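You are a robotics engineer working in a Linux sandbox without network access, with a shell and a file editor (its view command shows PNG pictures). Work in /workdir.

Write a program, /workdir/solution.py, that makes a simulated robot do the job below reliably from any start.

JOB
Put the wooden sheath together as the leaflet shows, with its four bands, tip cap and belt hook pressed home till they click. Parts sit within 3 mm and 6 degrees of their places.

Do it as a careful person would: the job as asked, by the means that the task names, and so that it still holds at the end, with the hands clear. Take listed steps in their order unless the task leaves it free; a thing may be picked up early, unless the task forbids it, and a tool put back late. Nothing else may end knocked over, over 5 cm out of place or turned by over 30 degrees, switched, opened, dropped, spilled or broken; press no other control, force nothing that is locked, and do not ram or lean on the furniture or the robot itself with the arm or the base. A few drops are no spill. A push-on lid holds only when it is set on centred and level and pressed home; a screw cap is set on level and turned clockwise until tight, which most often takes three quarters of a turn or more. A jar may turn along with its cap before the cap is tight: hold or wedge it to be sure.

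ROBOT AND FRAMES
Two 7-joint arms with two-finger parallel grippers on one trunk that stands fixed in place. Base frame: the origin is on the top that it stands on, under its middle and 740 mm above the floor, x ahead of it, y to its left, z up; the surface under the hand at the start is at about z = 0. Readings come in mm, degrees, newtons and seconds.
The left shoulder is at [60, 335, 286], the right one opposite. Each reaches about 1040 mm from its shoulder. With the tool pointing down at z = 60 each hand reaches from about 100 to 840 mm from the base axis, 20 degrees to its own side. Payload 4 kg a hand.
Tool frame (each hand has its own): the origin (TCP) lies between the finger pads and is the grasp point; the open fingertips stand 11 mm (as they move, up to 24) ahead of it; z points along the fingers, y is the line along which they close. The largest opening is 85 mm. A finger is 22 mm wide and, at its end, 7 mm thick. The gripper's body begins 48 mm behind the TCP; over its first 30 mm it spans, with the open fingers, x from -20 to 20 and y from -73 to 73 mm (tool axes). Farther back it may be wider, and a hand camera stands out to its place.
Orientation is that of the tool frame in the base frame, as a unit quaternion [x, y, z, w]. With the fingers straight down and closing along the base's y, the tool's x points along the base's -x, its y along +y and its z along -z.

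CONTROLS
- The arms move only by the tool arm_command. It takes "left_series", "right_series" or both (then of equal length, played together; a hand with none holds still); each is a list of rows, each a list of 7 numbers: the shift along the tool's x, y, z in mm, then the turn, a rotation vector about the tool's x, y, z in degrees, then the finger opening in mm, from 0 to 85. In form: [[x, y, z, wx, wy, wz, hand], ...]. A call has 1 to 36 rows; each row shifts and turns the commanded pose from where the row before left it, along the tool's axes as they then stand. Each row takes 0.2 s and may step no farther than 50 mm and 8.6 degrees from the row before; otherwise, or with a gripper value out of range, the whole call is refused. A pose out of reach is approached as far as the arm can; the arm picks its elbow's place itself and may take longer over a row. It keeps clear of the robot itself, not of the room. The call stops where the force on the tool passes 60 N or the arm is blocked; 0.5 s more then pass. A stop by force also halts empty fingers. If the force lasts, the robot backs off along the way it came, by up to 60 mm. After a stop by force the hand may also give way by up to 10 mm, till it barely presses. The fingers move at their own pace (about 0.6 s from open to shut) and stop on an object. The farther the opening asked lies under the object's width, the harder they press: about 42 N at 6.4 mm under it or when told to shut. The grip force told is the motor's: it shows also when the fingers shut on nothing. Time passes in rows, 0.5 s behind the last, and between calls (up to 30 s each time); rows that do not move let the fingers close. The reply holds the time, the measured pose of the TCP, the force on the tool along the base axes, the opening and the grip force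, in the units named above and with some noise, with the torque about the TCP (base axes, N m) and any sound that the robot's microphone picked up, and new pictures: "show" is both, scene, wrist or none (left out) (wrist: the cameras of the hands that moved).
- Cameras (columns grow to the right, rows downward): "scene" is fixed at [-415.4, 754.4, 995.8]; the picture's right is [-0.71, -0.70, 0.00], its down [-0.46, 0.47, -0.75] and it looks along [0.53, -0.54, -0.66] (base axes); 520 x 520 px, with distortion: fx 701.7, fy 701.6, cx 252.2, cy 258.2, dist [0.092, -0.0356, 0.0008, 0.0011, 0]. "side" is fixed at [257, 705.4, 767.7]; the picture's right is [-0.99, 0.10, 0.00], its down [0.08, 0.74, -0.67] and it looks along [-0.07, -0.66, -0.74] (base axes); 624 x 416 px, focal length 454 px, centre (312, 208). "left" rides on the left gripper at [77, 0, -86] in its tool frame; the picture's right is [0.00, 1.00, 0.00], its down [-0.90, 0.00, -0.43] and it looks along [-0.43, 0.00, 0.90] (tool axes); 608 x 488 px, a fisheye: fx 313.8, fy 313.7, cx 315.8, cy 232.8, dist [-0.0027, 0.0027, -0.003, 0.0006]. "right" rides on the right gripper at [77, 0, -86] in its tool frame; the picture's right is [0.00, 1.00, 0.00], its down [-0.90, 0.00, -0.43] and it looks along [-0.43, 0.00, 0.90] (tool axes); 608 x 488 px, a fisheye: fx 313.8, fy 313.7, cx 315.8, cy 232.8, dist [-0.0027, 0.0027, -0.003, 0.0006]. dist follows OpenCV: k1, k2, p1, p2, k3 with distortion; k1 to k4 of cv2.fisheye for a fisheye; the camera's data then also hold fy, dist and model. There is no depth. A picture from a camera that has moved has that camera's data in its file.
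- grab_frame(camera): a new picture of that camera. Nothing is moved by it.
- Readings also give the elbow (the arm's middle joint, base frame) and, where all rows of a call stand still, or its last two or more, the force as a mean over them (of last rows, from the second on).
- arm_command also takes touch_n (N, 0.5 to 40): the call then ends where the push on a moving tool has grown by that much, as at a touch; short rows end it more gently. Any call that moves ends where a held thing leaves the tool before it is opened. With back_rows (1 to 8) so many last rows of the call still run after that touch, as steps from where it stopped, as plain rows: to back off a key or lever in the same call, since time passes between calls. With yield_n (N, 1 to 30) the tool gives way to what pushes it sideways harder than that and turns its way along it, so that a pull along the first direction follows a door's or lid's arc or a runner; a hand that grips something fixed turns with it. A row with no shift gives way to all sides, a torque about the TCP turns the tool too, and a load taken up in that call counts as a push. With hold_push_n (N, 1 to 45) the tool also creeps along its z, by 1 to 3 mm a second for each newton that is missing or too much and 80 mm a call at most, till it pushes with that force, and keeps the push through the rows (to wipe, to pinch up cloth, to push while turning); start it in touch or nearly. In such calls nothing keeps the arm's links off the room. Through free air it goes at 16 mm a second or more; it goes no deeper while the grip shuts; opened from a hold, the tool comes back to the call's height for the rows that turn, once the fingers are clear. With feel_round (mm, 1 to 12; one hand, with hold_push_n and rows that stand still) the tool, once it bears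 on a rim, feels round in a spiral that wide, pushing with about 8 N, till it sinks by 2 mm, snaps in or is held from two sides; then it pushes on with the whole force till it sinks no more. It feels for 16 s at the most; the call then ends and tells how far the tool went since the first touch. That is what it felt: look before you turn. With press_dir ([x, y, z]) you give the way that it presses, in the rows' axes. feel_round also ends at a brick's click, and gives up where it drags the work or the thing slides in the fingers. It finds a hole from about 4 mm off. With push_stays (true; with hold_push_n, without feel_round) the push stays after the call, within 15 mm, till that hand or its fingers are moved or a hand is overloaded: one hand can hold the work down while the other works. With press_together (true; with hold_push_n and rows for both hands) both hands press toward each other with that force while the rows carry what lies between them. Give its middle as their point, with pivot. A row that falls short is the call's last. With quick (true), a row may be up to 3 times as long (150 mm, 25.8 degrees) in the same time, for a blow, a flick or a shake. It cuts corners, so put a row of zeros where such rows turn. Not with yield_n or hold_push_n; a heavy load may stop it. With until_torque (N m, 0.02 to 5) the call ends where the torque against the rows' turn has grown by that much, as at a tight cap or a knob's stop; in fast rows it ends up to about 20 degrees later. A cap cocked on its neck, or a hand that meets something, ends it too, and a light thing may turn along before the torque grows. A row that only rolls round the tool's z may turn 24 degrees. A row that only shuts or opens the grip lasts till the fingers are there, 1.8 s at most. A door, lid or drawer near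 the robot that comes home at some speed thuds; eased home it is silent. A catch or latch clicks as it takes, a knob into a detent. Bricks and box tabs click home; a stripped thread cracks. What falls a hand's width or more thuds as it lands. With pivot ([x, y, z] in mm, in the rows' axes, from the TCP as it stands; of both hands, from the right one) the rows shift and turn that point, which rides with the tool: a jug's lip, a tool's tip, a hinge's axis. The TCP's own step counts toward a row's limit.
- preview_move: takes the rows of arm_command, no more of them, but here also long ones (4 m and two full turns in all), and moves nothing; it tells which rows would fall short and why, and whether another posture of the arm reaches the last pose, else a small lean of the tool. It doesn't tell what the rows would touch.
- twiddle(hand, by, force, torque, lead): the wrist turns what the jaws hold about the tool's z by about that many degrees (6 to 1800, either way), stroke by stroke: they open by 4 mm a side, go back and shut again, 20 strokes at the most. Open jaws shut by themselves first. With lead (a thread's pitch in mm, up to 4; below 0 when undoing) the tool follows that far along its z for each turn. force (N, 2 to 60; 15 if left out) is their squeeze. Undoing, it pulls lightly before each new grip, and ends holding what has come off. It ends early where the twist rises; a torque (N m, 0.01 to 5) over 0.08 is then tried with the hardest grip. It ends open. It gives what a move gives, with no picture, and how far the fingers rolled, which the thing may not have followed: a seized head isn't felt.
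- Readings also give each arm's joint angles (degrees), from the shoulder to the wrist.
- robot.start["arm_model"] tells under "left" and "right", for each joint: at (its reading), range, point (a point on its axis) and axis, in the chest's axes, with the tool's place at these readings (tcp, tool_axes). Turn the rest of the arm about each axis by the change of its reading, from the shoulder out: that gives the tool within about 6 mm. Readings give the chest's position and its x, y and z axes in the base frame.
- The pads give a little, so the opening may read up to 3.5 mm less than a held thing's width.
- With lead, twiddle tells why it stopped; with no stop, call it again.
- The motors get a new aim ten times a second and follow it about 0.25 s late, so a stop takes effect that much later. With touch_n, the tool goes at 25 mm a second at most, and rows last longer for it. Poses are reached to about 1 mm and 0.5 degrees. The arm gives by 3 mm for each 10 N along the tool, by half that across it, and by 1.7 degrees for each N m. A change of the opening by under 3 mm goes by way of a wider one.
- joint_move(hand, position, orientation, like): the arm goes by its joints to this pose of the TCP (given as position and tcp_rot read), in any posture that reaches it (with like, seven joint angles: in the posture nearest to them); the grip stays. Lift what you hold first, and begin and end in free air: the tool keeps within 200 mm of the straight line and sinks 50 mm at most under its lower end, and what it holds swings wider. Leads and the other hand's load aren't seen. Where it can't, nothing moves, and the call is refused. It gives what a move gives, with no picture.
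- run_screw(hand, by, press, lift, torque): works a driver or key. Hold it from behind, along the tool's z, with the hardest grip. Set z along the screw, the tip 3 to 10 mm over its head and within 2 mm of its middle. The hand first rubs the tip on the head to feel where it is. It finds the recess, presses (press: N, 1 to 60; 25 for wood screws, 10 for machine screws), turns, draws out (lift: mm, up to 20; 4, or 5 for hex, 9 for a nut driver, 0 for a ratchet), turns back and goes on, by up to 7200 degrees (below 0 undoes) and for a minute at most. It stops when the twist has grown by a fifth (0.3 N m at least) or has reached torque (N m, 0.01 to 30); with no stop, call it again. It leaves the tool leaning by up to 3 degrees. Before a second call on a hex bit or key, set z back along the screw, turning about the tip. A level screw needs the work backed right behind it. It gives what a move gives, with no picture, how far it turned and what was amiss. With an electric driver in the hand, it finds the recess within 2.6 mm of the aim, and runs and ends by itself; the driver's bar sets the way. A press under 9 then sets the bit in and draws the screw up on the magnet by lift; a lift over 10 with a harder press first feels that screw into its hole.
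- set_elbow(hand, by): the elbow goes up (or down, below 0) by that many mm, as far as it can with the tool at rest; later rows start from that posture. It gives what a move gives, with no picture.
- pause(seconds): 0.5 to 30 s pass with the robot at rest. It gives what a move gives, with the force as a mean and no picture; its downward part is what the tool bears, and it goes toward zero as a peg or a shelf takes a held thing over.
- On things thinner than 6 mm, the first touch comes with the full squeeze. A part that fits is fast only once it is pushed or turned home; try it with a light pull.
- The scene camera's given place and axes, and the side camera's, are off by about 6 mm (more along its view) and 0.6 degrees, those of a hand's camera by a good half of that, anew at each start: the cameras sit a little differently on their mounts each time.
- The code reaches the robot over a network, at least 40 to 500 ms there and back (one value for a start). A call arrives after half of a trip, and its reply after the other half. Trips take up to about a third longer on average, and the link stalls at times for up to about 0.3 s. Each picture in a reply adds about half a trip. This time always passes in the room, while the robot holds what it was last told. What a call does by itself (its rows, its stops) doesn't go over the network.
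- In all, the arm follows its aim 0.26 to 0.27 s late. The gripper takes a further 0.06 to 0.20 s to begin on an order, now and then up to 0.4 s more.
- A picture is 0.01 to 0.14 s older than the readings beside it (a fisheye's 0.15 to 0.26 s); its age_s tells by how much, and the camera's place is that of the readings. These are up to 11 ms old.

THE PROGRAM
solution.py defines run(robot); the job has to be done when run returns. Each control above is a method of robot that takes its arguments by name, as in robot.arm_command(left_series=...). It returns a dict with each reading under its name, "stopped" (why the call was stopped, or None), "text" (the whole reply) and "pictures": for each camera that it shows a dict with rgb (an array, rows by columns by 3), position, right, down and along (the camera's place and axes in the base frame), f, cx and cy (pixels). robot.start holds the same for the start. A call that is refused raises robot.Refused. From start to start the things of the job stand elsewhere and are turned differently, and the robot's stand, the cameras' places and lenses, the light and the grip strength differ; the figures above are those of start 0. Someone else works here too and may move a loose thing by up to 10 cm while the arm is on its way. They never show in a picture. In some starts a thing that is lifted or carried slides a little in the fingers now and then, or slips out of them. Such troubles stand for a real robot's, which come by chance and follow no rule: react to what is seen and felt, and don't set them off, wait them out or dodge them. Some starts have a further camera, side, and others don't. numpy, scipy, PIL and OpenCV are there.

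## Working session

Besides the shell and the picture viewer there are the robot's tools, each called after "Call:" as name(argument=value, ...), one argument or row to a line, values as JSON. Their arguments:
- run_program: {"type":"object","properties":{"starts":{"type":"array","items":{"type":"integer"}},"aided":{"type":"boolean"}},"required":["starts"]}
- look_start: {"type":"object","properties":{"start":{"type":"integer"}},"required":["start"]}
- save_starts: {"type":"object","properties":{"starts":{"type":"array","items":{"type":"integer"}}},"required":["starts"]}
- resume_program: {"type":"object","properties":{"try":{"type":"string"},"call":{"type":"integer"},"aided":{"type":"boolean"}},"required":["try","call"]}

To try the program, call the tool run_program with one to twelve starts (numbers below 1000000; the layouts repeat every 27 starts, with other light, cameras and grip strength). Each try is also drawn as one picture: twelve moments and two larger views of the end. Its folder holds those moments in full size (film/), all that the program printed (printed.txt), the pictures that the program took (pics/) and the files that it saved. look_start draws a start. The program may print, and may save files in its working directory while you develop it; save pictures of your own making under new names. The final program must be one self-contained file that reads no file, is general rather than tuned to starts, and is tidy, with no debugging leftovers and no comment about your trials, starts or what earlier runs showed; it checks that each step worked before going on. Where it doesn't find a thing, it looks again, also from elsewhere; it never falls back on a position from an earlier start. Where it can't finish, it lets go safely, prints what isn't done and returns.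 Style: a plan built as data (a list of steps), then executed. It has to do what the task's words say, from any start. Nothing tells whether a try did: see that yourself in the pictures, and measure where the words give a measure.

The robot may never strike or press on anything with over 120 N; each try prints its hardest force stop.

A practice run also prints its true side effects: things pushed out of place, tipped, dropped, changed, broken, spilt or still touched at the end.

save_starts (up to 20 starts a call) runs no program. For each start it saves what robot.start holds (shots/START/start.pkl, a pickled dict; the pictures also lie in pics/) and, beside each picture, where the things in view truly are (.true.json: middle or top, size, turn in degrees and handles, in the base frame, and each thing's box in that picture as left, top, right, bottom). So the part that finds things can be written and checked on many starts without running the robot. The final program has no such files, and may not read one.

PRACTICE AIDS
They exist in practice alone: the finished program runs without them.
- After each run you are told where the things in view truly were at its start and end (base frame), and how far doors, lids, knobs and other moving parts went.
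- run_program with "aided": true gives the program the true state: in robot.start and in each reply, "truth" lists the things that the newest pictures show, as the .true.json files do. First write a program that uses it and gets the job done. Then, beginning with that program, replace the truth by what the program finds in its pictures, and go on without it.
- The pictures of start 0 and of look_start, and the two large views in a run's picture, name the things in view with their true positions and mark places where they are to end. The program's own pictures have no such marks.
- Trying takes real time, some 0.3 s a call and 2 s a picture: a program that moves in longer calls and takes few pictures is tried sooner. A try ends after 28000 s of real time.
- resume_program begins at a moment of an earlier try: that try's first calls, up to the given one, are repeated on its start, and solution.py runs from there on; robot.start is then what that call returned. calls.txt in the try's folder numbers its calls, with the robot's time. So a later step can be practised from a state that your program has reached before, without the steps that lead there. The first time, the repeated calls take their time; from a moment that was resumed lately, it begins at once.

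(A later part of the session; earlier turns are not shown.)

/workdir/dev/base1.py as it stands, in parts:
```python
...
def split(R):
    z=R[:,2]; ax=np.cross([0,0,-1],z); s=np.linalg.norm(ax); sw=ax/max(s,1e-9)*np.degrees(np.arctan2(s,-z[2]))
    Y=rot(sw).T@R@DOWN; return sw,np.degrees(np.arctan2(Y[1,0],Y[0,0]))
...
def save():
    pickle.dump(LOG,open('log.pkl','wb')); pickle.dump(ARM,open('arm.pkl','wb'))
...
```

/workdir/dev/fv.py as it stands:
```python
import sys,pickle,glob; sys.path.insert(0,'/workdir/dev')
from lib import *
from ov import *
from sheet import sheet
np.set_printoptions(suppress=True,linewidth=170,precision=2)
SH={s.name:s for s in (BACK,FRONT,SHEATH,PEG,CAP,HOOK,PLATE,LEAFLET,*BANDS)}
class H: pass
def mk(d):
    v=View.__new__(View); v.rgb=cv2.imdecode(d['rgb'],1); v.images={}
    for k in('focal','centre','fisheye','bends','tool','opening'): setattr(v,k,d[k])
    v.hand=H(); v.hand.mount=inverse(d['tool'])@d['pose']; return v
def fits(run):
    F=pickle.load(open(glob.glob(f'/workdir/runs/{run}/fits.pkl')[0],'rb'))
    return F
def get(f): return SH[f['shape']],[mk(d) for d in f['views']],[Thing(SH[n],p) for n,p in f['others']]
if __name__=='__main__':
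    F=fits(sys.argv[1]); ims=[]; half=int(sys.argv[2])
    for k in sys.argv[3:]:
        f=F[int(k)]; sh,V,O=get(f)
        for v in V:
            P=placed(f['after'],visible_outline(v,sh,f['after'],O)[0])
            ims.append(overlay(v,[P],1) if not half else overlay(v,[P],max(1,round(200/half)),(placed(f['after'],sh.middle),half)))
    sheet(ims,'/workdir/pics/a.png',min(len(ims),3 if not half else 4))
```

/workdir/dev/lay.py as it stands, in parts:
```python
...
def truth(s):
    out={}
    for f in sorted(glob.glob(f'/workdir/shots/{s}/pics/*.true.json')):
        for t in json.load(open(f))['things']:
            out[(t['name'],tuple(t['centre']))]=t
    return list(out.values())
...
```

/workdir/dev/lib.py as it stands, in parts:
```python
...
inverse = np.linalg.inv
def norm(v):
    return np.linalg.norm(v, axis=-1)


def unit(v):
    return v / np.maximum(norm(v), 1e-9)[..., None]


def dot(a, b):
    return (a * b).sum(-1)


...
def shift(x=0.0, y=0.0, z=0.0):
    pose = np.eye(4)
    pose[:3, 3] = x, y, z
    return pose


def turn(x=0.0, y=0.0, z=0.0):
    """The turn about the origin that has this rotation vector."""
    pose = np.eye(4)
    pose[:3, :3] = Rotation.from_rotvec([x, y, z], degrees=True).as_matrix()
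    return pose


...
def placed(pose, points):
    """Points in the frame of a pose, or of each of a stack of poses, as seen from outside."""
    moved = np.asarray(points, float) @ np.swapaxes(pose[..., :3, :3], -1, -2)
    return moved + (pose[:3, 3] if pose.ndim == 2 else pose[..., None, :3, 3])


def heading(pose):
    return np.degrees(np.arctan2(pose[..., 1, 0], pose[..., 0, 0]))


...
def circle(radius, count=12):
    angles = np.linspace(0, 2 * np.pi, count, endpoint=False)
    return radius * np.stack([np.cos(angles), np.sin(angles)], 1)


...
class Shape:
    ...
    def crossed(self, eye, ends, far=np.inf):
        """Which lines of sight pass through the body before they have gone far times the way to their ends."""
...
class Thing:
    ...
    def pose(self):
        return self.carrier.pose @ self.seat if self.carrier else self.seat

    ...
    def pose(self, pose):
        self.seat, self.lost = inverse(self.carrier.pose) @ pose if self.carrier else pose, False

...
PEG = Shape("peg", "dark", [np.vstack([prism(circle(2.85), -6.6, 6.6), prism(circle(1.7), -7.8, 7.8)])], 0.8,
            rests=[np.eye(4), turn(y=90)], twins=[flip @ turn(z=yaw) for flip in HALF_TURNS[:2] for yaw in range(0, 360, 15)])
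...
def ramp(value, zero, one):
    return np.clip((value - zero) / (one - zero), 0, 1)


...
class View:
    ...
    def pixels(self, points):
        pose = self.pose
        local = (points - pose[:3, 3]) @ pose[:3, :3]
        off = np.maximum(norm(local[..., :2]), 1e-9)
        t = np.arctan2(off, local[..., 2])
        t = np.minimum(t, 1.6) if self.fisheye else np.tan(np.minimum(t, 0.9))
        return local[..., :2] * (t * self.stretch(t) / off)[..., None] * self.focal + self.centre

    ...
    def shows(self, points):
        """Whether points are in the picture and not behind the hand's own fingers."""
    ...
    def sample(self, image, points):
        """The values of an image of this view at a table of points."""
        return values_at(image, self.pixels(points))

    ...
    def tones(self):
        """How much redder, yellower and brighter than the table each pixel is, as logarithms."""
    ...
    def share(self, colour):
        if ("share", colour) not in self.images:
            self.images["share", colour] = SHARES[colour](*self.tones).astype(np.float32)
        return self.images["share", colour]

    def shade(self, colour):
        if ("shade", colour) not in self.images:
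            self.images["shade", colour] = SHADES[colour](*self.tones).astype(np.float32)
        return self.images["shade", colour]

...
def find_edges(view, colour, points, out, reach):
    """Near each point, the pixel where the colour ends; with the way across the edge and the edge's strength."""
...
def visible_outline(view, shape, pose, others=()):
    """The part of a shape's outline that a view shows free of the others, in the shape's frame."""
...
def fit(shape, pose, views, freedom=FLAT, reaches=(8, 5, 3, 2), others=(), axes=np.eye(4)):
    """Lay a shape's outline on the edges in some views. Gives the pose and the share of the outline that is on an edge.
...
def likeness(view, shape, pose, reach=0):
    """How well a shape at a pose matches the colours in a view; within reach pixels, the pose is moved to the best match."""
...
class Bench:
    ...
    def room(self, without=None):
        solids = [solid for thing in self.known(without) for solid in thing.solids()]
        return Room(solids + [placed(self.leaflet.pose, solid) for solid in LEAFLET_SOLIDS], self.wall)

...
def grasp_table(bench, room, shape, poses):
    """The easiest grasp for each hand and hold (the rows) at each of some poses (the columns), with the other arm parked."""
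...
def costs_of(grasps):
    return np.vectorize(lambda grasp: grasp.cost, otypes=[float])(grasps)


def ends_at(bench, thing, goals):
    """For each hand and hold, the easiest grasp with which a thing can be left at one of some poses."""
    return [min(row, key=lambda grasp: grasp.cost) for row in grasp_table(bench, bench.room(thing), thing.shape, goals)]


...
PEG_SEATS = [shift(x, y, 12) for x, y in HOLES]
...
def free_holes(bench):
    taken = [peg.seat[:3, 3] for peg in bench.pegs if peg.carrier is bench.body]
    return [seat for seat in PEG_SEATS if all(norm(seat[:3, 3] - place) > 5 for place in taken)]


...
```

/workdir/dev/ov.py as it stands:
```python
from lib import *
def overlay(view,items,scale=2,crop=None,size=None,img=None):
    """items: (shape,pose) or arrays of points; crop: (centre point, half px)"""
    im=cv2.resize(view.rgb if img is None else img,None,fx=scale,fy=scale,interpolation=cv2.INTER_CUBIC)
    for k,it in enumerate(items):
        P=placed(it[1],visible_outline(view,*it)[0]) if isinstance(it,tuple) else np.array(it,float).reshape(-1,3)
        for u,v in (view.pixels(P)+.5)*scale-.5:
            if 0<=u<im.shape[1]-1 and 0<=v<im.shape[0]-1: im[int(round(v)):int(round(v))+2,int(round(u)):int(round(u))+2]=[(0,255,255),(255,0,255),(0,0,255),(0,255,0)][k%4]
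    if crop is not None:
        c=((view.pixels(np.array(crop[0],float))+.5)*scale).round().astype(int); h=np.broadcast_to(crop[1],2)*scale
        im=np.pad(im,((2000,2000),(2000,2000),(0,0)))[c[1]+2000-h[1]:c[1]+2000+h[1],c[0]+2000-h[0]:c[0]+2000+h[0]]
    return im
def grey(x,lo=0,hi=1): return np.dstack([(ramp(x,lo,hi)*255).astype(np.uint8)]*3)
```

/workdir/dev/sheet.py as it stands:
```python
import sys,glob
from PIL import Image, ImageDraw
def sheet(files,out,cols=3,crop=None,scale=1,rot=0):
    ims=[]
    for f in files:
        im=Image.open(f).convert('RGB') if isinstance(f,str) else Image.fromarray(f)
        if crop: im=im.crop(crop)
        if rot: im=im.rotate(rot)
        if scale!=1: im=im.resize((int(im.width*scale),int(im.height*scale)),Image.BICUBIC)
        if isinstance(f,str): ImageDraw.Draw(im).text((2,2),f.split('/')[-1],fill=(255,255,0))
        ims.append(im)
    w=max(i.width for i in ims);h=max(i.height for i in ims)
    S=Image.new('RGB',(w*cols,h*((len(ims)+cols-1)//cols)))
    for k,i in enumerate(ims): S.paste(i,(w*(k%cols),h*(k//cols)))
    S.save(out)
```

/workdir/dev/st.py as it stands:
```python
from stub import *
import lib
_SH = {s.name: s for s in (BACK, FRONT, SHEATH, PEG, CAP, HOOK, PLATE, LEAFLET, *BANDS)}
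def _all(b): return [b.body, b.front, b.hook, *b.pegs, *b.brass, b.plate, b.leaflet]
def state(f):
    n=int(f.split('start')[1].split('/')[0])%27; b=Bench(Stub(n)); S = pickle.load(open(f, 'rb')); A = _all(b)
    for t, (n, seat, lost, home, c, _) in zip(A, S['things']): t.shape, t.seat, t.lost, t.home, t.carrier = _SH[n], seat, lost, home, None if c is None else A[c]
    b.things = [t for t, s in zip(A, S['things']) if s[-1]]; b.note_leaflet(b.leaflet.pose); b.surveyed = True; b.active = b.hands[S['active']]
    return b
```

View /workdir/pics/a.png

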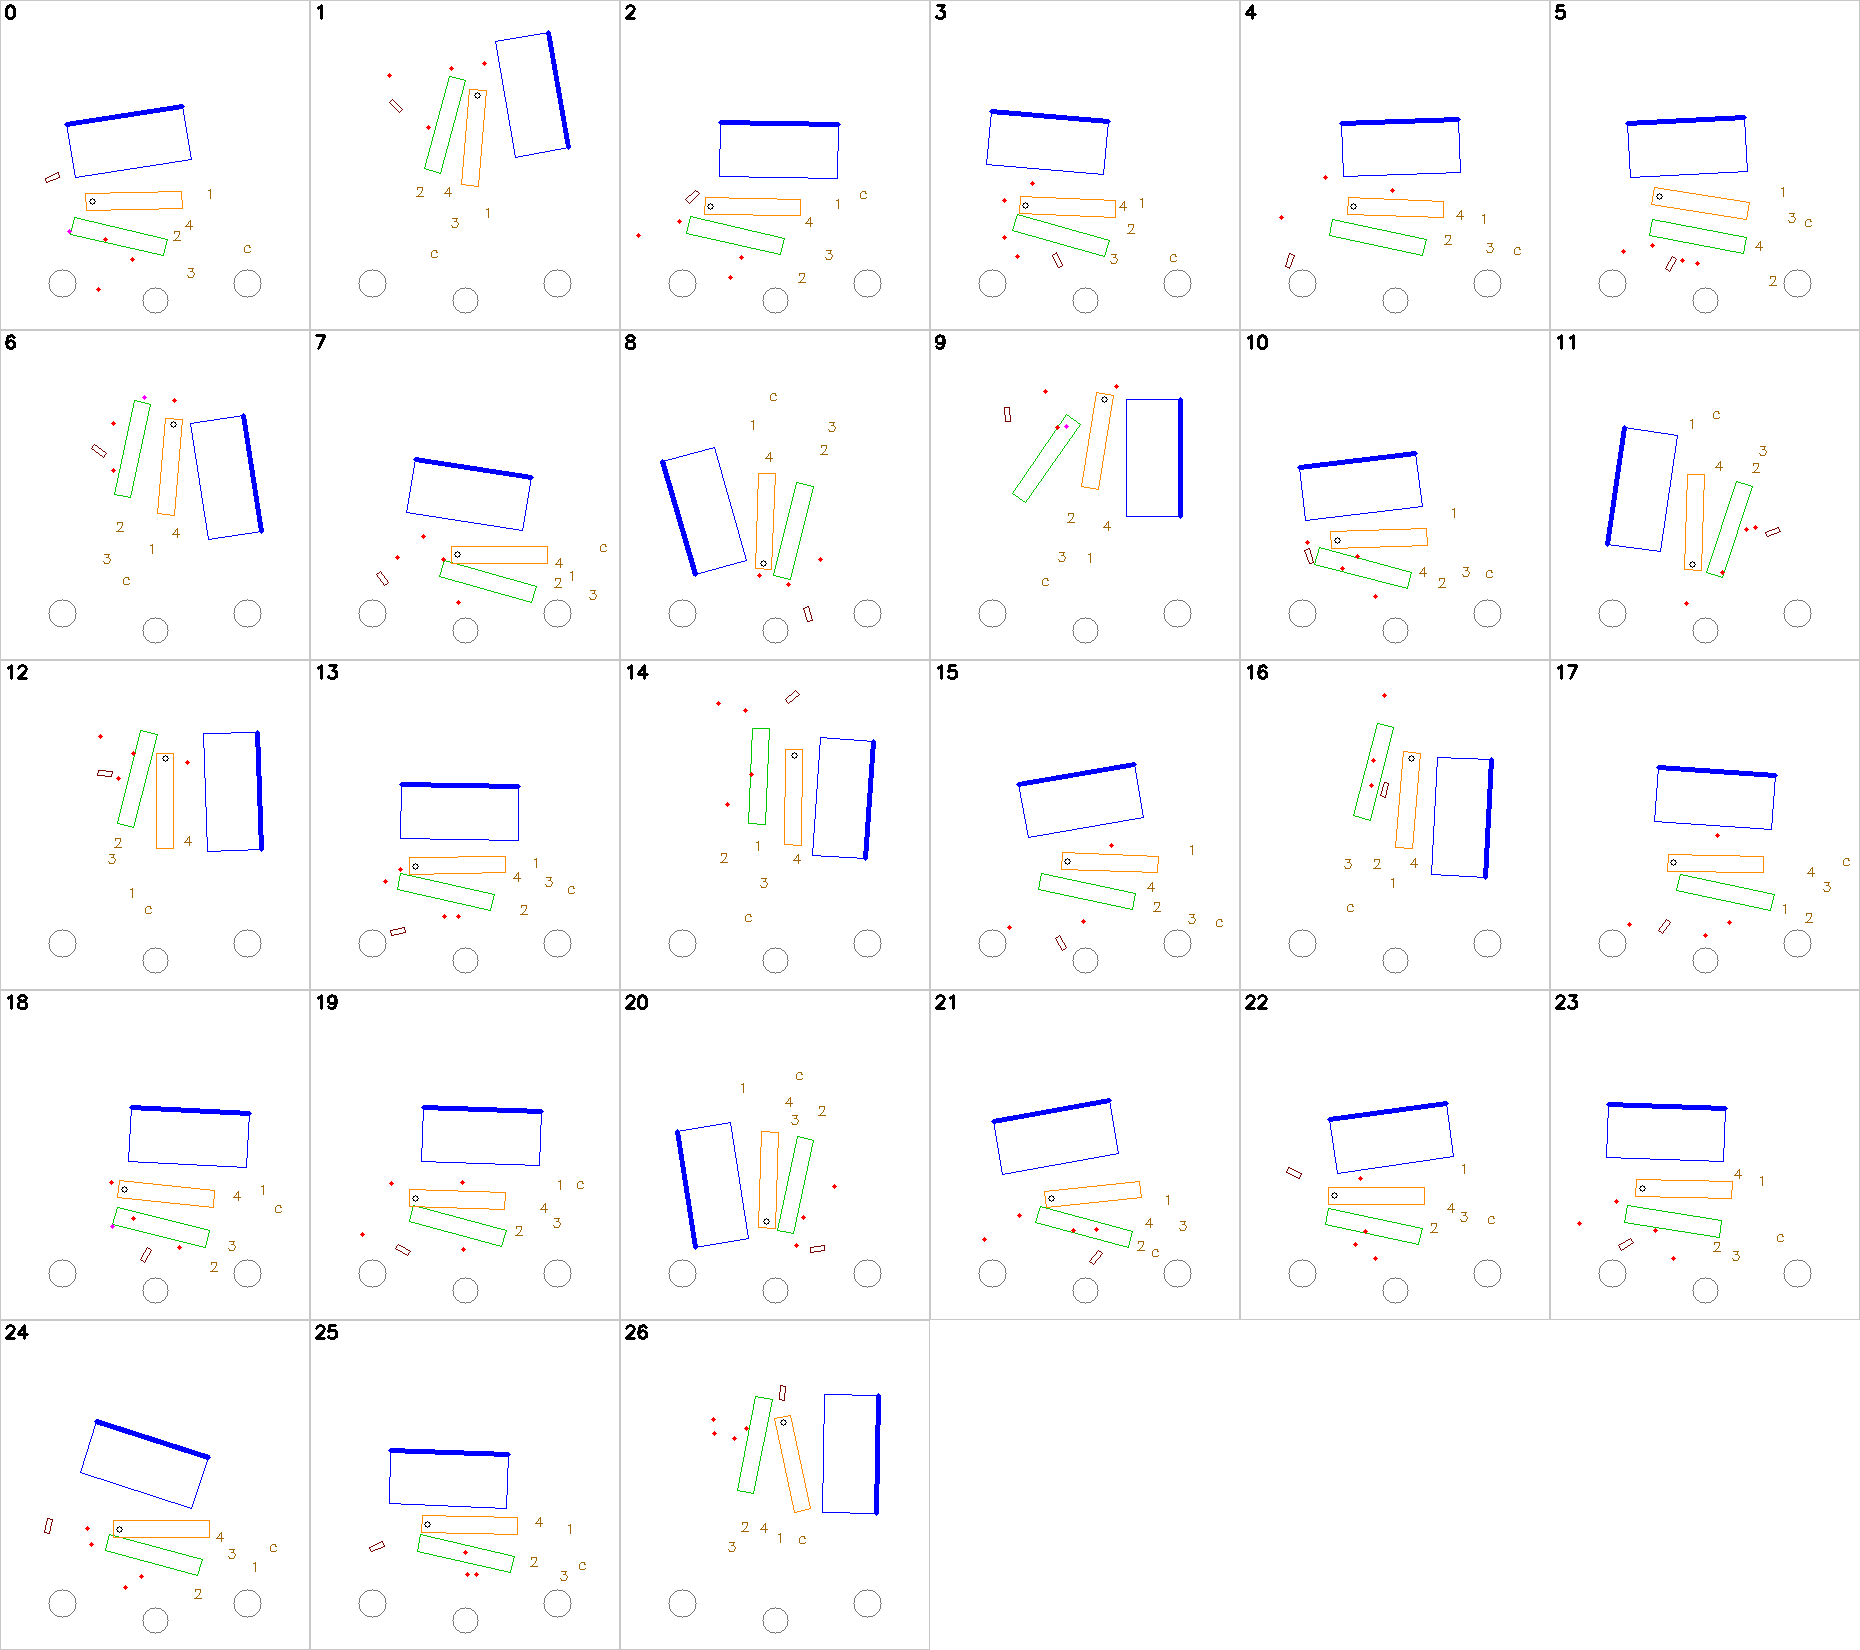

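```bash
cd /workdir/dev && cat > a1.py <<'P'
from st import *
for f in ['031_start0/state_224','031_start6/state_248','031_start9/state_221','031_start11/state_398','031_start11/state_791']:
    b=state(f'/workdir/runs/{f}.pkl'); print('==',f,'body',b.body.pose[:3,3],heading(b.body.pose))
    for p in b.pegs:
        if p.seat is None: print('  none'); continue
        loc=inverse(b.body.pose)@p.pose
        print('  peg',p.lost,p.carrier is not None,p.middle,'local',loc[:3,3],'axis',loc[:3,2].round(2).tolist())
        if not p.lost and not p.carrier:
            T=grasp_table(b,b.room(p),PEG,[p.pose]); print('    takes',costs_of(T)[:,0])
            b.body.lost=True; T=grasp_table(b,b.room(p),PEG,[p.pose]); print('    no back',costs_of(T)[:,0]); b.body.lost=False
            print('    ends',costs_of(ends_at(b,p,[b.body.pose@s for s in free_holes(b)])))
P
python a1.py; python - <<'P'
from lay import truth
for n in (6,9,11,18):
    print(n,[(t['centre'],t['yaw'],t['tilt']) for t in truth(n) if 'peg' in t['name']])
P
```

```text
== 031_start0/state_224 body [216.4 293.    0. ] -89.46991544476644
  peg False True [237.2 258.2  12. ] local [35.  20.5 12. ] axis [0.0, 0.0, 1.0]
  peg False True [233.4  61.2  12. ] local [232.   14.8  12. ] axis [-0.0, 0.0, 1.0]
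  peg False True [203.8  60.9  12. ] local [232.  -14.8  12. ] axis [-0.0, 0.0, 1.0]
  peg False False [244.5 304.4   2.9] local [-11.2  28.2   2.8] axis [-0.88, -0.48, -0.0]
    takes [inf inf inf inf inf inf inf inf inf inf inf inf inf inf]
    no back [inf inf inf inf inf inf inf inf inf inf inf inf inf 0.9]
    ends [inf inf inf 0.9 2.6 inf inf 0.8 0.3 0.6 0.7 0.9 inf inf]
== 031_start6/state_248 body [808.5  97.1   0. ] -177.54069860460697
  peg False True [576.  101.9  12. ] local [232.  -14.8  12. ] axis [-0.0, 0.0, 1.0]
  peg False True [577.3  72.3  12. ] local [232.   14.8  12. ] axis [-0.0, 0.0, 1.0]
  peg True False [775.6  74.8  12. ] local [33.8 20.8 12. ] axis [0.0, -0.0, 1.0]
  peg False False [831.5  35.6   2.9] local [-20.4  62.4   2.8] axis [0.93, -0.38, -0.0]
    takes [inf inf inf inf inf inf inf inf inf inf inf inf inf inf]
    no back [inf inf inf inf inf 2.2 inf inf inf inf inf inf 2.9 inf]
    ends [inf 1.3 0.6 1.1 0.9 inf inf inf inf inf 2.6 1.2 inf inf]
== 031_start9/state_221 body [769.5  93.9   0. ] 161.5587143323542
  peg False True [544.7 153.2  12. ] local [232.   14.8  12. ] axis [0.0, 0.0, 1.0]
  peg False True [729.8  85.5  12. ] local [35.  20.5 12. ] axis [0.0, -0.0, 1.0]
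  peg True False [742.7 124.4  12. ] local [ 35.  -20.5  12. ] axis [0.0, 0.0, 1.0]
  peg False False [728.2  67.3   2.9] local [30.7 38.3  2.8] axis [-0.76, -0.65, 0.0]
    takes [inf inf inf inf inf inf inf inf inf inf inf inf inf inf]
    no back [inf inf inf inf inf 0.9 inf inf inf inf inf inf 1.2 inf]
    ends [0.  0.3 0.6 0.6 0.9 2.1 inf 1.1 1.1 0.9 1.2 1.2 inf inf]
== 031_start11/state_398 body [197.8 -98.8   0. ] 1.1989875061540012
  peg False True [232.3 -77.6  12. ] local [35.  20.5 12. ] axis [0.0, 0.0, 1.0]
  peg False True [ 233.2 -118.6   12. ] local [ 35.  -20.5  12. ] axis [0.0, 0.0, 1.0]
  peg False True [429.4 -79.2  12. ] local [232.   14.8  12. ] axis [0.0, 0.0, 1.0]
  peg False False [205.7 -62.2   7.8] local [ 8.7 36.5  7.8] axis [-0.0, 0.0, 1.0]
    takes [inf inf inf inf inf inf inf inf inf inf inf inf inf inf]
    no back [0.  0.3 0.6 0.6 0.9 0.5 inf 0.5 0.6 1.  0.9 1.3 0.8 inf]
    ends [0.  0.3 0.6 0.6 0.9 inf inf 0.3 0.6 0.9 0.9 1.2 2.5 inf]
== 031_start11/state_791 body [198.1 -98.8   0. ] 1.0574935842422524
  peg False True [232.7 -77.7  12. ] local [35.  20.5 12. ] axis [0.0, 0.0, 1.0]
  peg False True [ 233.4 -118.6   12. ] local [ 35.  -20.5  12. ] axis [0.0, 0.0, 1.0]
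  peg False True [429.8 -79.7  12. ] local [232.   14.8  12. ] axis [0.0, 0.0, 1.0]
  peg False False [205.4 -62.    7.8] local [ 8.  36.6  7.8] axis [-0.0, -0.0, 1.0]
    takes [inf inf inf inf inf 3.6 inf inf inf inf inf inf 3.  inf]
    no back [0.3 0.6 0.9 0.9 1.2 0.8 inf 0.2 0.3 0.7 0.6 1.1 0.5 inf]
    ends [0.3 0.6 0.9 0.9 1.2 inf inf 0.  0.3 0.6 0.6 0.9 2.2 inf]
6 [([570.0, 147.0, 8.0], 24.0, 0), ([738.0, 147.0, 8.0], -166.0, 0), ([832.0, 36.0, 3.0], 70.0, 90), ([818.0, -68.0, 8.0], -76.0, 0)]
9 [([728.0, 67.0, 3.0], 113.0, 90), ([851.0, 142.0, 8.0], 92.0, 0), ([725.0, 98.0, 19.0], -16.0, 0), ([870.0, -111.0, 8.0], -124.0, 0)]
11 [([96.0, 65.0, 8.0], 170.0, 0), ([205.0, -63.0, 19.0], 15.0, 0), ([367.0, -181.0, 8.0], -95.0, 0), ([358.0, -147.0, 8.0], 98.0, 0)]
18 [([383.0, 157.0, 8.0], 2.0, 0), ([153.0, -86.0, 8.0], 88.0, 0), ([227.0, 153.0, 3.0], -13.0, 90), ([254.0, 78.0, 8.0], 160.0, 0)]
```

```bash
cd /workdir && grep -n "==\|TROUBLE\|take \|put_down\|confirm sheath\|confirm back" runs/031_start3/trace.txt | cut -c1-170 | tail -52; echo; grep -n -B12 -A12 "stopped on its way" runs/031_start8/trace.txt | cut -c1-220
```

```text
78:== put peg 4 in @215 t=326 cpu=35
81:  take @224 peg right lean -0 w6 open 22 cost 0.3 at [414.8 193.1  24.6] yaw -64
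85:  put_down @234 right lean -0 w6 open 22 cost 0.3 at [ 450.0 -155.0   24.6] yaw -90
89:  take @242 peg right lean -60 w6 open 22 cost 0.9 at [ 450.0 -169.9   22.0] yaw -90
93:  put_down @251 right lean 30 w6 open 22 cost 0.5 at [390.0  19.2  27.7] yaw -90
97:  take @260 peg right lean -0 w6 open 22 cost 0.0 at [385.4  -4.6  33.4] yaw -135
102:    fit#23 confirm back support 0.98 d [0.1 0.5 0.0] [-0.0 -0.0 -0.0] at [230.9  83.7   5.5] -91.32 T [231  84   6] -107 90
109:    fit#24 confirm back support 0.96 d [-0.1 -0.1  0.0] [ 0.0 -0.0  0.1] at [230.8  83.8   5.5] -91.26 T [231  84   6] -105 90
112:== lay the front on the pegs @282 t=432 cpu=46
113:    fit#25 confirm back support 0.97 d [ 0.2 -0.2  0.0] [-0.0 -0.0  0.1] at [230.6  83.6   5.5] -91.20 T [231  84   6] -105 90
122:  take @285 front right lean 0 w49 open 65 cost 0.0 at [325.3  76.8  23.8] yaw -92
127:    fit#28 confirm back support 0.81 d [-1.1  0.3  0.0] [ 0.0 -0.0 -0.2] at [231.0  84.8   5.5] -91.38 T [231  84   6] -105 90
134:    fit#29 confirm sheath support 0.91 d [-0.1 -0.1  0.0] [-0.0  0.0  0.1] at [230.8  84.9  14.7] -91.26 T [231  84  20] -91 0
135:== slide band 1 on @309 t=469 cpu=47
136:  take @309 sheath right lean 0 w53 open 69 cost 0.0 at [224.6 134.0  21.6] yaw -91
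137:    fit#30 confirm sheath support 0.82 d [ 0.4 -0.1  0.0] [-0.0  0.0 -0.1] at [230.7  84.4  14.7] -91.37 T [231  84  20] -91 0
140:  put_down @317 right lean -0 w53 open 69 cost 0.0 at [372.7 209.0  21.6] yaw -90
144:  take @325 band 1 right lean 25 w58 open 74 cost 0.0 at [ 354.9 -213.0   23.7] yaw 123
148:  take @338 sheath left lean 25 w53 open 69 cost 0.4 at [372.7 216.5  24.3] yaw -90
149:    fit#32 confirm sheath support 0.48 d [1.0 0.3 0.0] [-0.0 -0.0  0.0] at [380.3 159.0  14.7] -89.98 T [381 160  20] -90 0
150:  TROUBLE the sheath is not where it was @342
152:  put_down @345 right lean 25 w58 open 74 cost 0.0 at [ 354.9 -213.0   23.7] yaw 123
156:== slide band 1 on @355 t=538 cpu=49
159:  take @365 band 1 right lean 25 w58 open 74 cost 0.0 at [ 354.9 -213.0   23.7] yaw 123
163:  take @377 sheath left lean 25 w53 open 69 cost 0.4 at [373.1 217.0  24.3] yaw -90
164:    fit#35 confirm sheath support 0.57 d [ 1.0 -0.2  0.0] [-0.0 -0.0 -0.1] at [380.2 159.5  14.7] -90.03 T [381 160  20] -90 0
180:== press band 1 home @399 t=605 cpu=52
181:    fit#38 confirm sheath support 0.92 d [ 3.0 -0.5 -0.0] [ 0.0 -0.0 -0.1] at [379.5 159.8  16.5] -90.42 T [380 160  22] -90 0
183:  take @406 sheath left lean 25 w58 open 74 cost 0.1 at [373.2 280.0  25.3] yaw -90
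184:    fit#39 confirm sheath support 0.49 d [ 0.2  0.3 -0.0] [-0.0 -0.0 -0.1] at [379.8 159.6  16.5] -90.49 T [380 160  22] -90 0
185:  TROUBLE the sheath is not where it was @410
187:== press band 1 home @414 t=627 cpu=53
190:    fit#41 confirm sheath support 0.91 d [-0.2 -0.0 -0.0] [-0.0 -0.0 -0.0] at [379.9 159.9  16.5] -90.38 T [380 160  22] -90 0
192:  take @427 sheath left lean 25 w58 open 74 cost 0.1 at [373.4 280.1  25.3] yaw -90
193:    fit#42 confirm sheath support 0.47 d [-0.1 -0.1  0.0] [-0.0 -0.0 -0.1] at [379.8 160.0  16.5] -90.52 T [380 160  22] -90 0
194:  TROUBLE the sheath is not where it was @431
196:== press band 1 home @435 t=651 cpu=55
199:    fit#44 confirm sheath support 0.89 d [-0.2  0.0 -0.0] [ 0.0 -0.0 -0.1] at [380.1 159.3  16.5] -90.42 T [380 160  22] -90 0
201:  take @447 sheath left lean 25 w58 open 74 cost 0.1 at [373.7 279.5  25.3] yaw -90
202:    fit#45 confirm sheath support 0.48 d [-0.5 -0.1  0.0] [-0.0 -0.0 -0.1] at [380.0 159.8  16.5] -90.52 T [380 160  22] -90 0
203:  TROUBLE the sheath is not where it was @451
206:== look the table over @455 t=674 cpu=57
219:== press band 1 home @558 t=831 cpu=77
220:    fit#49 confirm sheath support 0.91 d [ 0.1  0.2 -0.0] [-0.0 -0.0  0.1] at [380.1 159.5  16.5] -90.36 T [380 160  22] -90 0
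222:  take @562 sheath left lean 25 w58 open 74 cost 0.1 at [373.6 279.6  25.3] yaw -90
223:    fit#50 confirm sheath support 0.48 d [-0.3 -0.4  0.0] [-0.0 -0.0 -0.2] at [379.8 159.8  16.5] -90.53 T [380 160  22] -90 0
224:  TROUBLE the sheath is not where it was @566
226:== press band 1 home @570 t=848 cpu=77
229:    fit#52 confirm sheath support 0.90 d [-0.1 -0.1 -0.0] [-0.0 -0.0 -0.1] at [380.0 159.5  16.5] -90.45 T [380 160  22] -90 0
231:  take @582 sheath left lean 25 w58 open 74 cost 0.1 at [373.7 279.7  25.3] yaw -90
232:    fit#53 confirm sheath support 0.49 d [-0.3  0.2  0.0] [-0.0 -0.0 -0.0] at [380.2 159.8  16.5] -90.48 T [380 160  22] -90 0
233:  TROUBLE the sheath is not where it was @586

176-      397 l [ 456.4 -192.8   24.0] F [-0.0  0.3 -0.8] w 57.6  
177-  lay_down @397 
178-      398 l [ 456.4 -192.8   24.0] F [-0.4  0.2  0.1] w 57.6 touch 
179-      398 r [ 440.3 -237.3   27.0] F [-0.2 -0.0 -1.1] w 57.3 touch 
180-      399 l [ 456.6 -193.0   23.9] F [-0.8  0.7  3.9] w 57.6 touch 
181-      399 r [ 440.7 -237.1   26.6] F [-0.5 -0.4  5.0] w 57.3 touch 
182-== slide band 2 on @403 t=596 cpu=43
183-  take @403 band 2 left lean 25 w53 open 69 cost 1.3 at [ 632.3 -179.0   24.7] yaw 16
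184-    fit#34 confirm band 2 support 0.77 d [-0.0 -0.5  0.0] [-0.0 -0.0 -0.8] at [ 643.2 -175.3   14.6] -164.75 T [ 643 -176   15] 16 90
185-      415 l [ 632.8 -177.9   26.5] F [ 0.5 -0.1 -1.0] w 69.7 touch 
186-      settle x4 [-0.2  0.2 -0.3] [ 0.4 -0.1  0.2]
187-      425 l [592.7 -30.5  75.3] F [ 0.7 -0.2 -0.3] w 0.1  ['row 3 (left hand): the held thing left the tool']
188:  TROUBLE the left arm was stopped on its way @425
189-  free_hands @425 
190-== slide band 2 on @430 t=635 cpu=44
191-  take_stock @437 ['band 2']
192-  take_stock @477 ['band 2']
193-  take_stock @521 ['band 2']
194-  take @524 band 2 left lean 32 w53 open 61 cost 2.3 at [590.2 -47.6  24.2] yaw -129
195-    fit#35 confirm band 2 support 0.80 d [-0.0  1.0  0.4] [-0.5 -0.0  0.0] at [587.1 -53.0   7.4] 31.80 T [587 -53   8] 51 0
196-      533 l [589.9 -48.4  27.2] F [ 0.5 -0.3 -0.7] w 61.6 touch 
197-      settle x1 [-0.1 -0.1 -0.9] [-0.1  0.1  0.0]
198-  put_down @537 left lean -58 w53 open 69 cost 1.2 at [ 345.4 -111.6   21.1] yaw 150
199-      545 l [ 346.6 -111.9   25.3] F [1.0 0.1 0.4] w 53.2 touch 
200-      settle x1 [ 0.4  0.0 -0.5] [-0.3  0.1 -0.2]
```

```bash
cd /workdir && python dev/fv.py 031_start3 0 32 39 38
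```

```text
(no output)
```

View /workdir/pics/a.png

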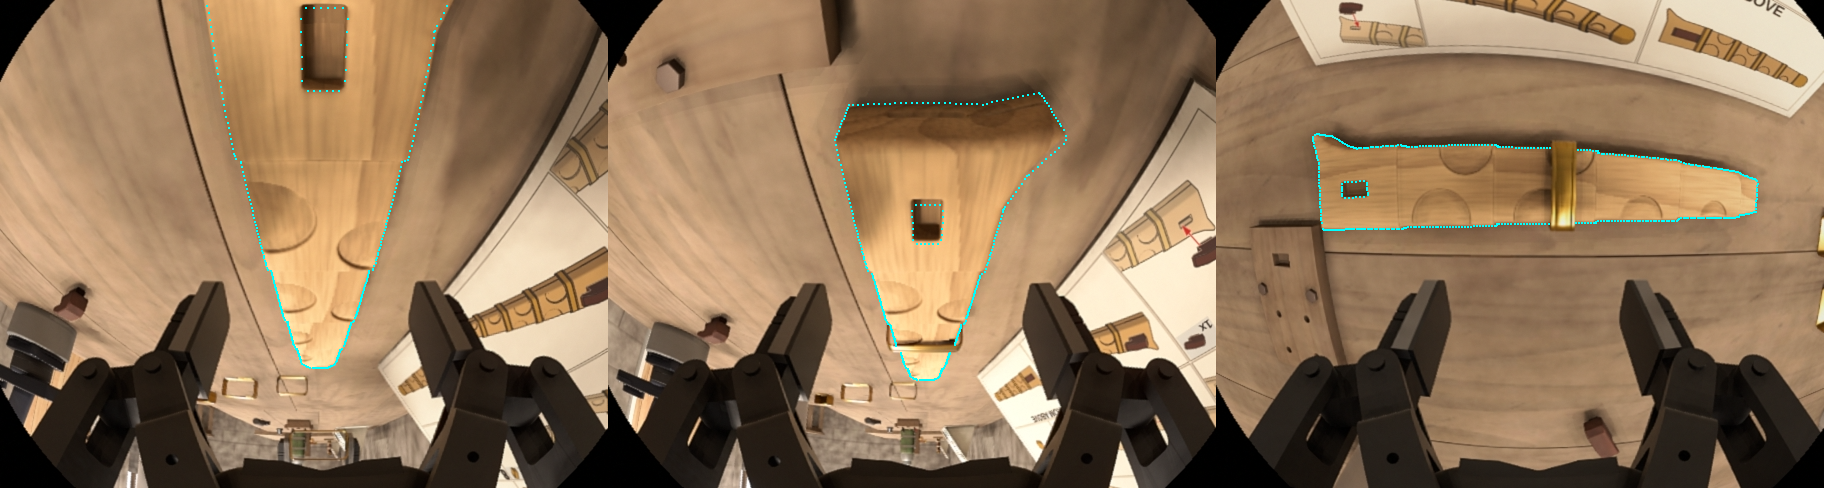

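```bash
cd /workdir/dev && cat > a2.py <<'P'
from fv import *
import collections
rng=np.random.default_rng(0)
def scores(sh,pose,v,O):
    points,out=visible_outline(v,sh,pose,O)
    if not len(points): return (0,0,0)
    P=placed(pose,points); edge,across,st=find_edges(v,sh.colour,P,out@pose[:3,:3].T,2)
    good=ramp(st,0.03,0.25)*ramp(np.abs(dot(v.pixels(P)-edge,across)),1.5,0.5)
    good2=ramp(st,0.03,0.15)*ramp(np.abs(dot(v.pixels(P)-edge,across)),2.0,0.7)
    w=1/norm(P-v.eye)**2
    return good.mean(),np.average(good,weights=w),np.average(good2,weights=w), likeness(v,sh,pose,1)[0]
R=collections.defaultdict(lambda:([],[]))
for run in sorted(glob.glob('/workdir/runs/031_*')):
    for k,f in enumerate(fits(run.split('/')[-1])):
        if f['who']!='confirm': continue
        sh,V,O=get(f); key=sh.name.split()[0]
        R[key][0].append((*scores(sh,f['after'],V[0],O),)+(run[-8:],k))
        for _ in range(2):
            d=unit(rng.normal(size=2))*rng.uniform(10,60); m=placed(f['after'],sh.middle)
            g=shift(*d)@shift(*m)@turn(z=rng.normal()*8)@shift(*-m)@f['after']
            p,s=fit(sh,g,V,others=O)
            if norm(placed(p,sh.middle)-m)>5: R[key][1].append(scores(sh,p,V[0],O))
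pickle.dump(dict(R),open('/tmp/a2.pkl','wb'))
for key,(P,N) in R.items():
    A=np.array([p[:4] for p in P if len(p)==6]); B=np.array([n for n in N if len(n)==4])
    print(key,len(A),len(B))
    for j in range(4): print('   pos',np.sort(A[:,j])[:7],np.median(A[:,j]).round(2),' neg',np.sort(B[:,j])[-5:])
    print('   ',[p[4:] for p in sorted(P)[:6]])
P
time python a2.py
```

```text
peg 67 104
   pos [0.41 0.41 0.43 0.43 0.44 0.47 0.51] 0.97  neg [0.3  0.31 0.31 0.39 0.61]
   pos [0.39 0.39 0.41 0.42 0.44 0.46 0.51] 0.97  neg [0.29 0.31 0.31 0.38 0.61]
   pos [0.44 0.45 0.46 0.47 0.55 0.61 0.61] 1.0  neg [0.38 0.4  0.49 0.51 1.  ]
   pos [0.05 0.06 0.11 0.17 0.32 0.34 0.36] 0.78  neg [0.09 0.16 0.18 0.2  0.38]
    [('1_start2', 22), ('1_start2', 24), ('1_start2', 16), ('_start11', 24), ('1_start2', 23), ('1_start2', 6)]
back 98 178
   pos [0.7  0.76 0.77 0.78 0.78 0.79 0.79] 0.92  neg [0.36 0.37 0.42 0.43 0.55]
   pos [0.67 0.79 0.79 0.8  0.8  0.81 0.82] 0.92  neg [0.32 0.33 0.34 0.35 0.58]
   pos [0.83 0.9  0.9  0.91 0.92 0.92 0.92] 0.97  neg [0.38 0.4  0.42 0.45 0.6 ]
   pos [0.18 0.21 0.26 0.29 0.3  0.3  0.31] 0.8  neg [0.74 0.75 0.77 0.81 0.85]
    [('1_start8', 25), ('1_start8', 9), ('1_start8', 8), ('1_start8', 20), ('1_start8', 21), ('_start10', 26)]
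front 6 11
   pos [0.9  0.94 0.95 0.96 0.97 0.98] 0.96  neg [0.09 0.12 0.23 0.41 0.46]
   pos [0.93 0.94 0.96 0.96 0.96 0.97] 0.96  neg [0.06 0.07 0.2  0.38 0.48]
   pos [0.98 0.98 0.99 0.99 0.99 0.99] 0.99  neg [0.1  0.1  0.21 0.48 0.57]
   pos [0.88 0.9  0.9  0.93 0.95 0.95] 0.92  neg [0.32 0.4  0.7  0.75 0.84]
    [('1_start8', 23), ('1_start3', 26), ('1_start5', 23), ('_start10', 24), ('1_start4', 23), ('_start15', 23)]
sheath 92 171
   pos [0.47 0.48 0.48 0.49 0.49 0.49 0.51] 0.78  neg [0.38 0.42 0.49 0.51 0.6 ]
   pos [0.33 0.36 0.38 0.38 0.38 0.39 0.39] 0.75  neg [0.36 0.4  0.54 0.54 0.64]
   pos [0.54 0.56 0.56 0.59 0.6  0.61 0.62] 0.88  neg [0.44 0.48 0.62 0.7  0.71]
   pos [0.31 0.42 0.42 0.46 0.47 0.49 0.51] 0.7  neg [0.6  0.61 0.66 0.66 0.69]
    [('1_start3', 42), ('1_start3', 45), ('1_start3', 50), ('1_start3', 32), ('1_start3', 39), ('1_start3', 53)]
band 27 54
   pos [0.56 0.62 0.63 0.63 0.64 0.66 0.67] 0.7  neg [0.24 0.24 0.31 0.31 0.34]
   pos [0.58 0.62 0.63 0.64 0.65 0.65 0.68] 0.7  neg [0.22 0.24 0.31 0.32 0.34]
   pos [0.73 0.74 0.74 0.75 0.78 0.78 0.8 ] 0.83  neg [0.29 0.3  0.37 0.37 0.39]
   pos [0.47 0.48 0.6  0.61 0.62 0.65 0.67] 0.8  neg [0.34 0.35 0.51 0.54 0.63]
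    [('1_start5', 28), ('_start10', 40), ('1_start4', 28), ('_start10', 35), ('1_start3', 34), ('1_start8', 36)]
tip 3 5
   pos [0.03 0.69 0.79] 0.69  neg [0.   0.   0.02 0.03 0.05]
   pos [0.03 0.71 0.8 ] 0.71  neg [0.   0.   0.02 0.03 0.05]
   pos [0.05 0.78 0.89] 0.78  neg [0.   0.01 0.03 0.05 0.06]
   pos [0.   0.9  0.95] 0.9  neg [-0.11 -0.09 -0.06 -0.04  0.  ]
    [('1_start8', 49), ('1_start4', 58), ('1_start5', 65)]
belt 1 2
   pos [0.65] 0.65  neg [0.15 0.15]
   pos [0.68] 0.68  neg [0.14 0.14]
   pos [0.77] 0.77  neg [0.15 0.15]
   pos [0.85] 0.85  neg [0. 0.]
    [('1_start4', 62)]
real	0m56.444s
user	0m54.704s
sys	0m1.894s
```

```bash
cd /workdir/dev && cat > a3.py <<'P'
from fv import *
ims=[]
for run,k in (('031_start3',32),('031_start3',42),('031_start4',31)):
    f=fits(run)[k]; sh,V,O=get(f); v=V[0]; pose=f['after']
    points,out=visible_outline(v,sh,pose,O); P=placed(pose,points); edge,across,st=find_edges(v,sh.colour,P,out@pose[:3,:3].T,2)
    e=dot(v.pixels(P)-edge,across)
    im=cv2.cvtColor(np.clip(v.shade('wood')*110,0,255).astype(np.uint8),cv2.COLOR_GRAY2RGB)
    for p,s,ee in zip(v.pixels(P),st,e): cv2.circle(im,tuple(p.round().astype(int)),2,(255,0,0) if s<0.12 else (0,0,255) if abs(ee)>1 else (0,255,0),-1)
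    ims.append(im); print(f['who'],f['support'],np.percentile(st,[10,30,50,70,90]),np.percentile(e,[10,30,50,70,90]))
sheet(ims,'/workdir/pics/a.png',3)
P
python a3.py
```

```text
confirm 0.48461481689184877 [0.11 0.17 0.19 0.21 0.23] [-1.91 -1.   -0.58 -0.34 -0.12]
confirm 0.47347285013564056 [0.06 0.13 0.16 0.19 0.22] [-1.   -0.43 -0.14  0.07  1.2 ]
look_in_hand 0.5432130606459772 [0.18 0.39 0.5  0.62 0.73] [-1.97 -0.79 -0.08  0.32  2.  ]
```

View /workdir/pics/a.png

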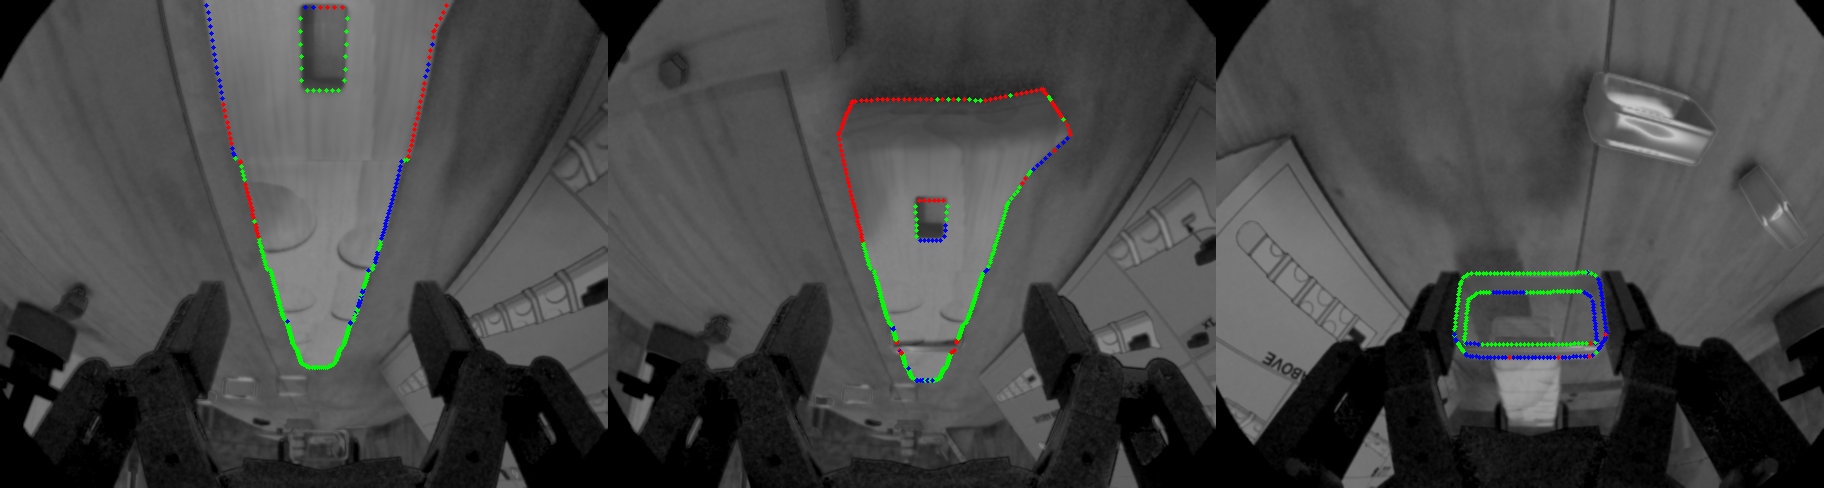

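```bash
cd /workdir && for d in runs/031_*; do echo "$d: $(grep -h heard $d/printed.txt)"; done; cd dev && cat > a4.py <<'P'
from fv import *
rows=[]
for run in sorted(glob.glob('/workdir/runs/031_*')):
    for k,f in enumerate(fits(run.split('/')[-1])):
        if f['shape']!='back' or f['support']<0.7: continue
        sh,V,O=get(f); v=V[0]; pose=f['after']
        pegs=[o.middle for o in O if o.shape is PEG]
        for seat in PEG_SEATS:
            P=pose@seat; m=P[:3,3]; near=[norm(p-m) for p in pegs]
            if any(4<d<25 for d in near): continue
            full=any(d<=4 for d in near)
            top=placed(P,np.c_[circle(1.2,6),np.full(6,6.5)])
            if not v.shows(top).all(): continue
            if any(o.shape.crossed(placed(inverse(o.pose),v.eye),placed(inverse(o.pose),top),1.0).any() for o in O if o.shape is not PEG): continue
            ob=np.degrees(np.arccos(unit(v.eye-m)[2])); hi=top+(0,0,7)
            rows.append((full,ob,norm(v.eye-m),v.sample(v.share('dark'),top[None]).mean(),v.sample(v.share('dark'),hi[None]).mean(),likeness(v,PEG,shift(z=3)@P,1)[0],v.sample(np.ascontiguousarray(v.tones[2]),top[None]).mean(),int(run.split('start')[1]),k,f['who']=='confirm'))
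R=np.array(rows); np.save('/tmp/a4.npy',R)
for lo,hi in((0,15),(15,25),(25,32),(32,40),(40,55),(55,90)):
    for full in (1,0):
        S=R[(R[:,0]==full)&(R[:,1]>=lo)&(R[:,1]<hi)&(R[:,2]<300)]
        if len(S): print(lo,hi,'full' if full else 'empty',len(S),'dark',np.percentile(S[:,3],[0,5,50,95,100]),'hi',np.percentile(S[:,4],[50,95,100]),'light',np.percentile(S[:,6],[0,5,50,95,100]))
P
python a4.py
```

```text
runs/031_start0: cpu 135 heard 
runs/031_start1: cpu 98 heard 
runs/031_start10: cpu 90 heard 
runs/031_start11: cpu 138 heard 
runs/031_start15: cpu 73 heard snap@445
runs/031_start2: cpu 92 heard 
runs/031_start3: cpu 80 heard 
runs/031_start4: cpu 66 heard snap@497 pop@555 snap@734 snap@855 snap@890
runs/031_start5: cpu 62 heard snap@458 pop@507 snap@660 pop@663 snap@856 snap@980
runs/031_start6: cpu 86 heard 
runs/031_start8: cpu 81 heard 
runs/031_start9: cpu 114 heard 
0 15 full 11 dark [0.95 0.95 1.   1.   1.  ] hi [0.89 1.   1.  ] light [-1.33 -1.25 -0.5  -0.43 -0.41]
0 15 empty 14 dark [0.   0.   0.33 0.7  0.73] hi [0.05 0.6  0.64] light [-0.73 -0.7  -0.44  0.29  0.32]
15 25 full 81 dark [0. 0. 1. 1. 1.] hi [0.27 0.53 0.81] light [-1.23 -0.98 -0.63  0.32  0.33]
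15 25 empty 81 dark [0.   0.   0.07 0.24 0.35] hi [0.   0.04 0.09] light [-0.61 -0.54 -0.17  0.32  0.34]
25 32 full 25 dark [0. 0. 1. 1. 1.] hi [0.   0.14 0.28] light [-1.08 -0.96 -0.52  0.34  0.37]
25 32 empty 87 dark [0.   0.   0.   0.73 1.  ] hi [0.   0.   0.16] light [-0.47 -0.4   0.24  0.39  0.43]
32 40 full 18 dark [0.97 0.97 1.   1.   1.  ] hi [0.   0.   0.01] light [-0.97 -0.86 -0.62 -0.46 -0.43]
32 40 empty 13 dark [0.   0.   0.   0.05 0.13] hi [0. 0. 0.] light [-0.28 -0.18  0.32  0.41  0.42]
40 55 full 12 dark [0.79 0.83 0.95 1.   1.  ] hi [0. 0. 0.] light [-0.83 -0.71 -0.49 -0.39 -0.35]
40 55 empty 14 dark [0. 0. 0. 0. 0.] hi [0. 0. 0.] light [0.15 0.19 0.39 0.49 0.5 ]
55 90 full 10 dark [0.91 0.91 0.98 1.   1.  ] hi [0. 0. 0.] light [-0.69 -0.69 -0.5  -0.41 -0.4 ]
55 90 empty 8 dark [0.   0.   0.   0.1  0.15] hi [0.   0.02 0.02] light [-1.19 -1.14 -0.39  0.24  0.24]
```

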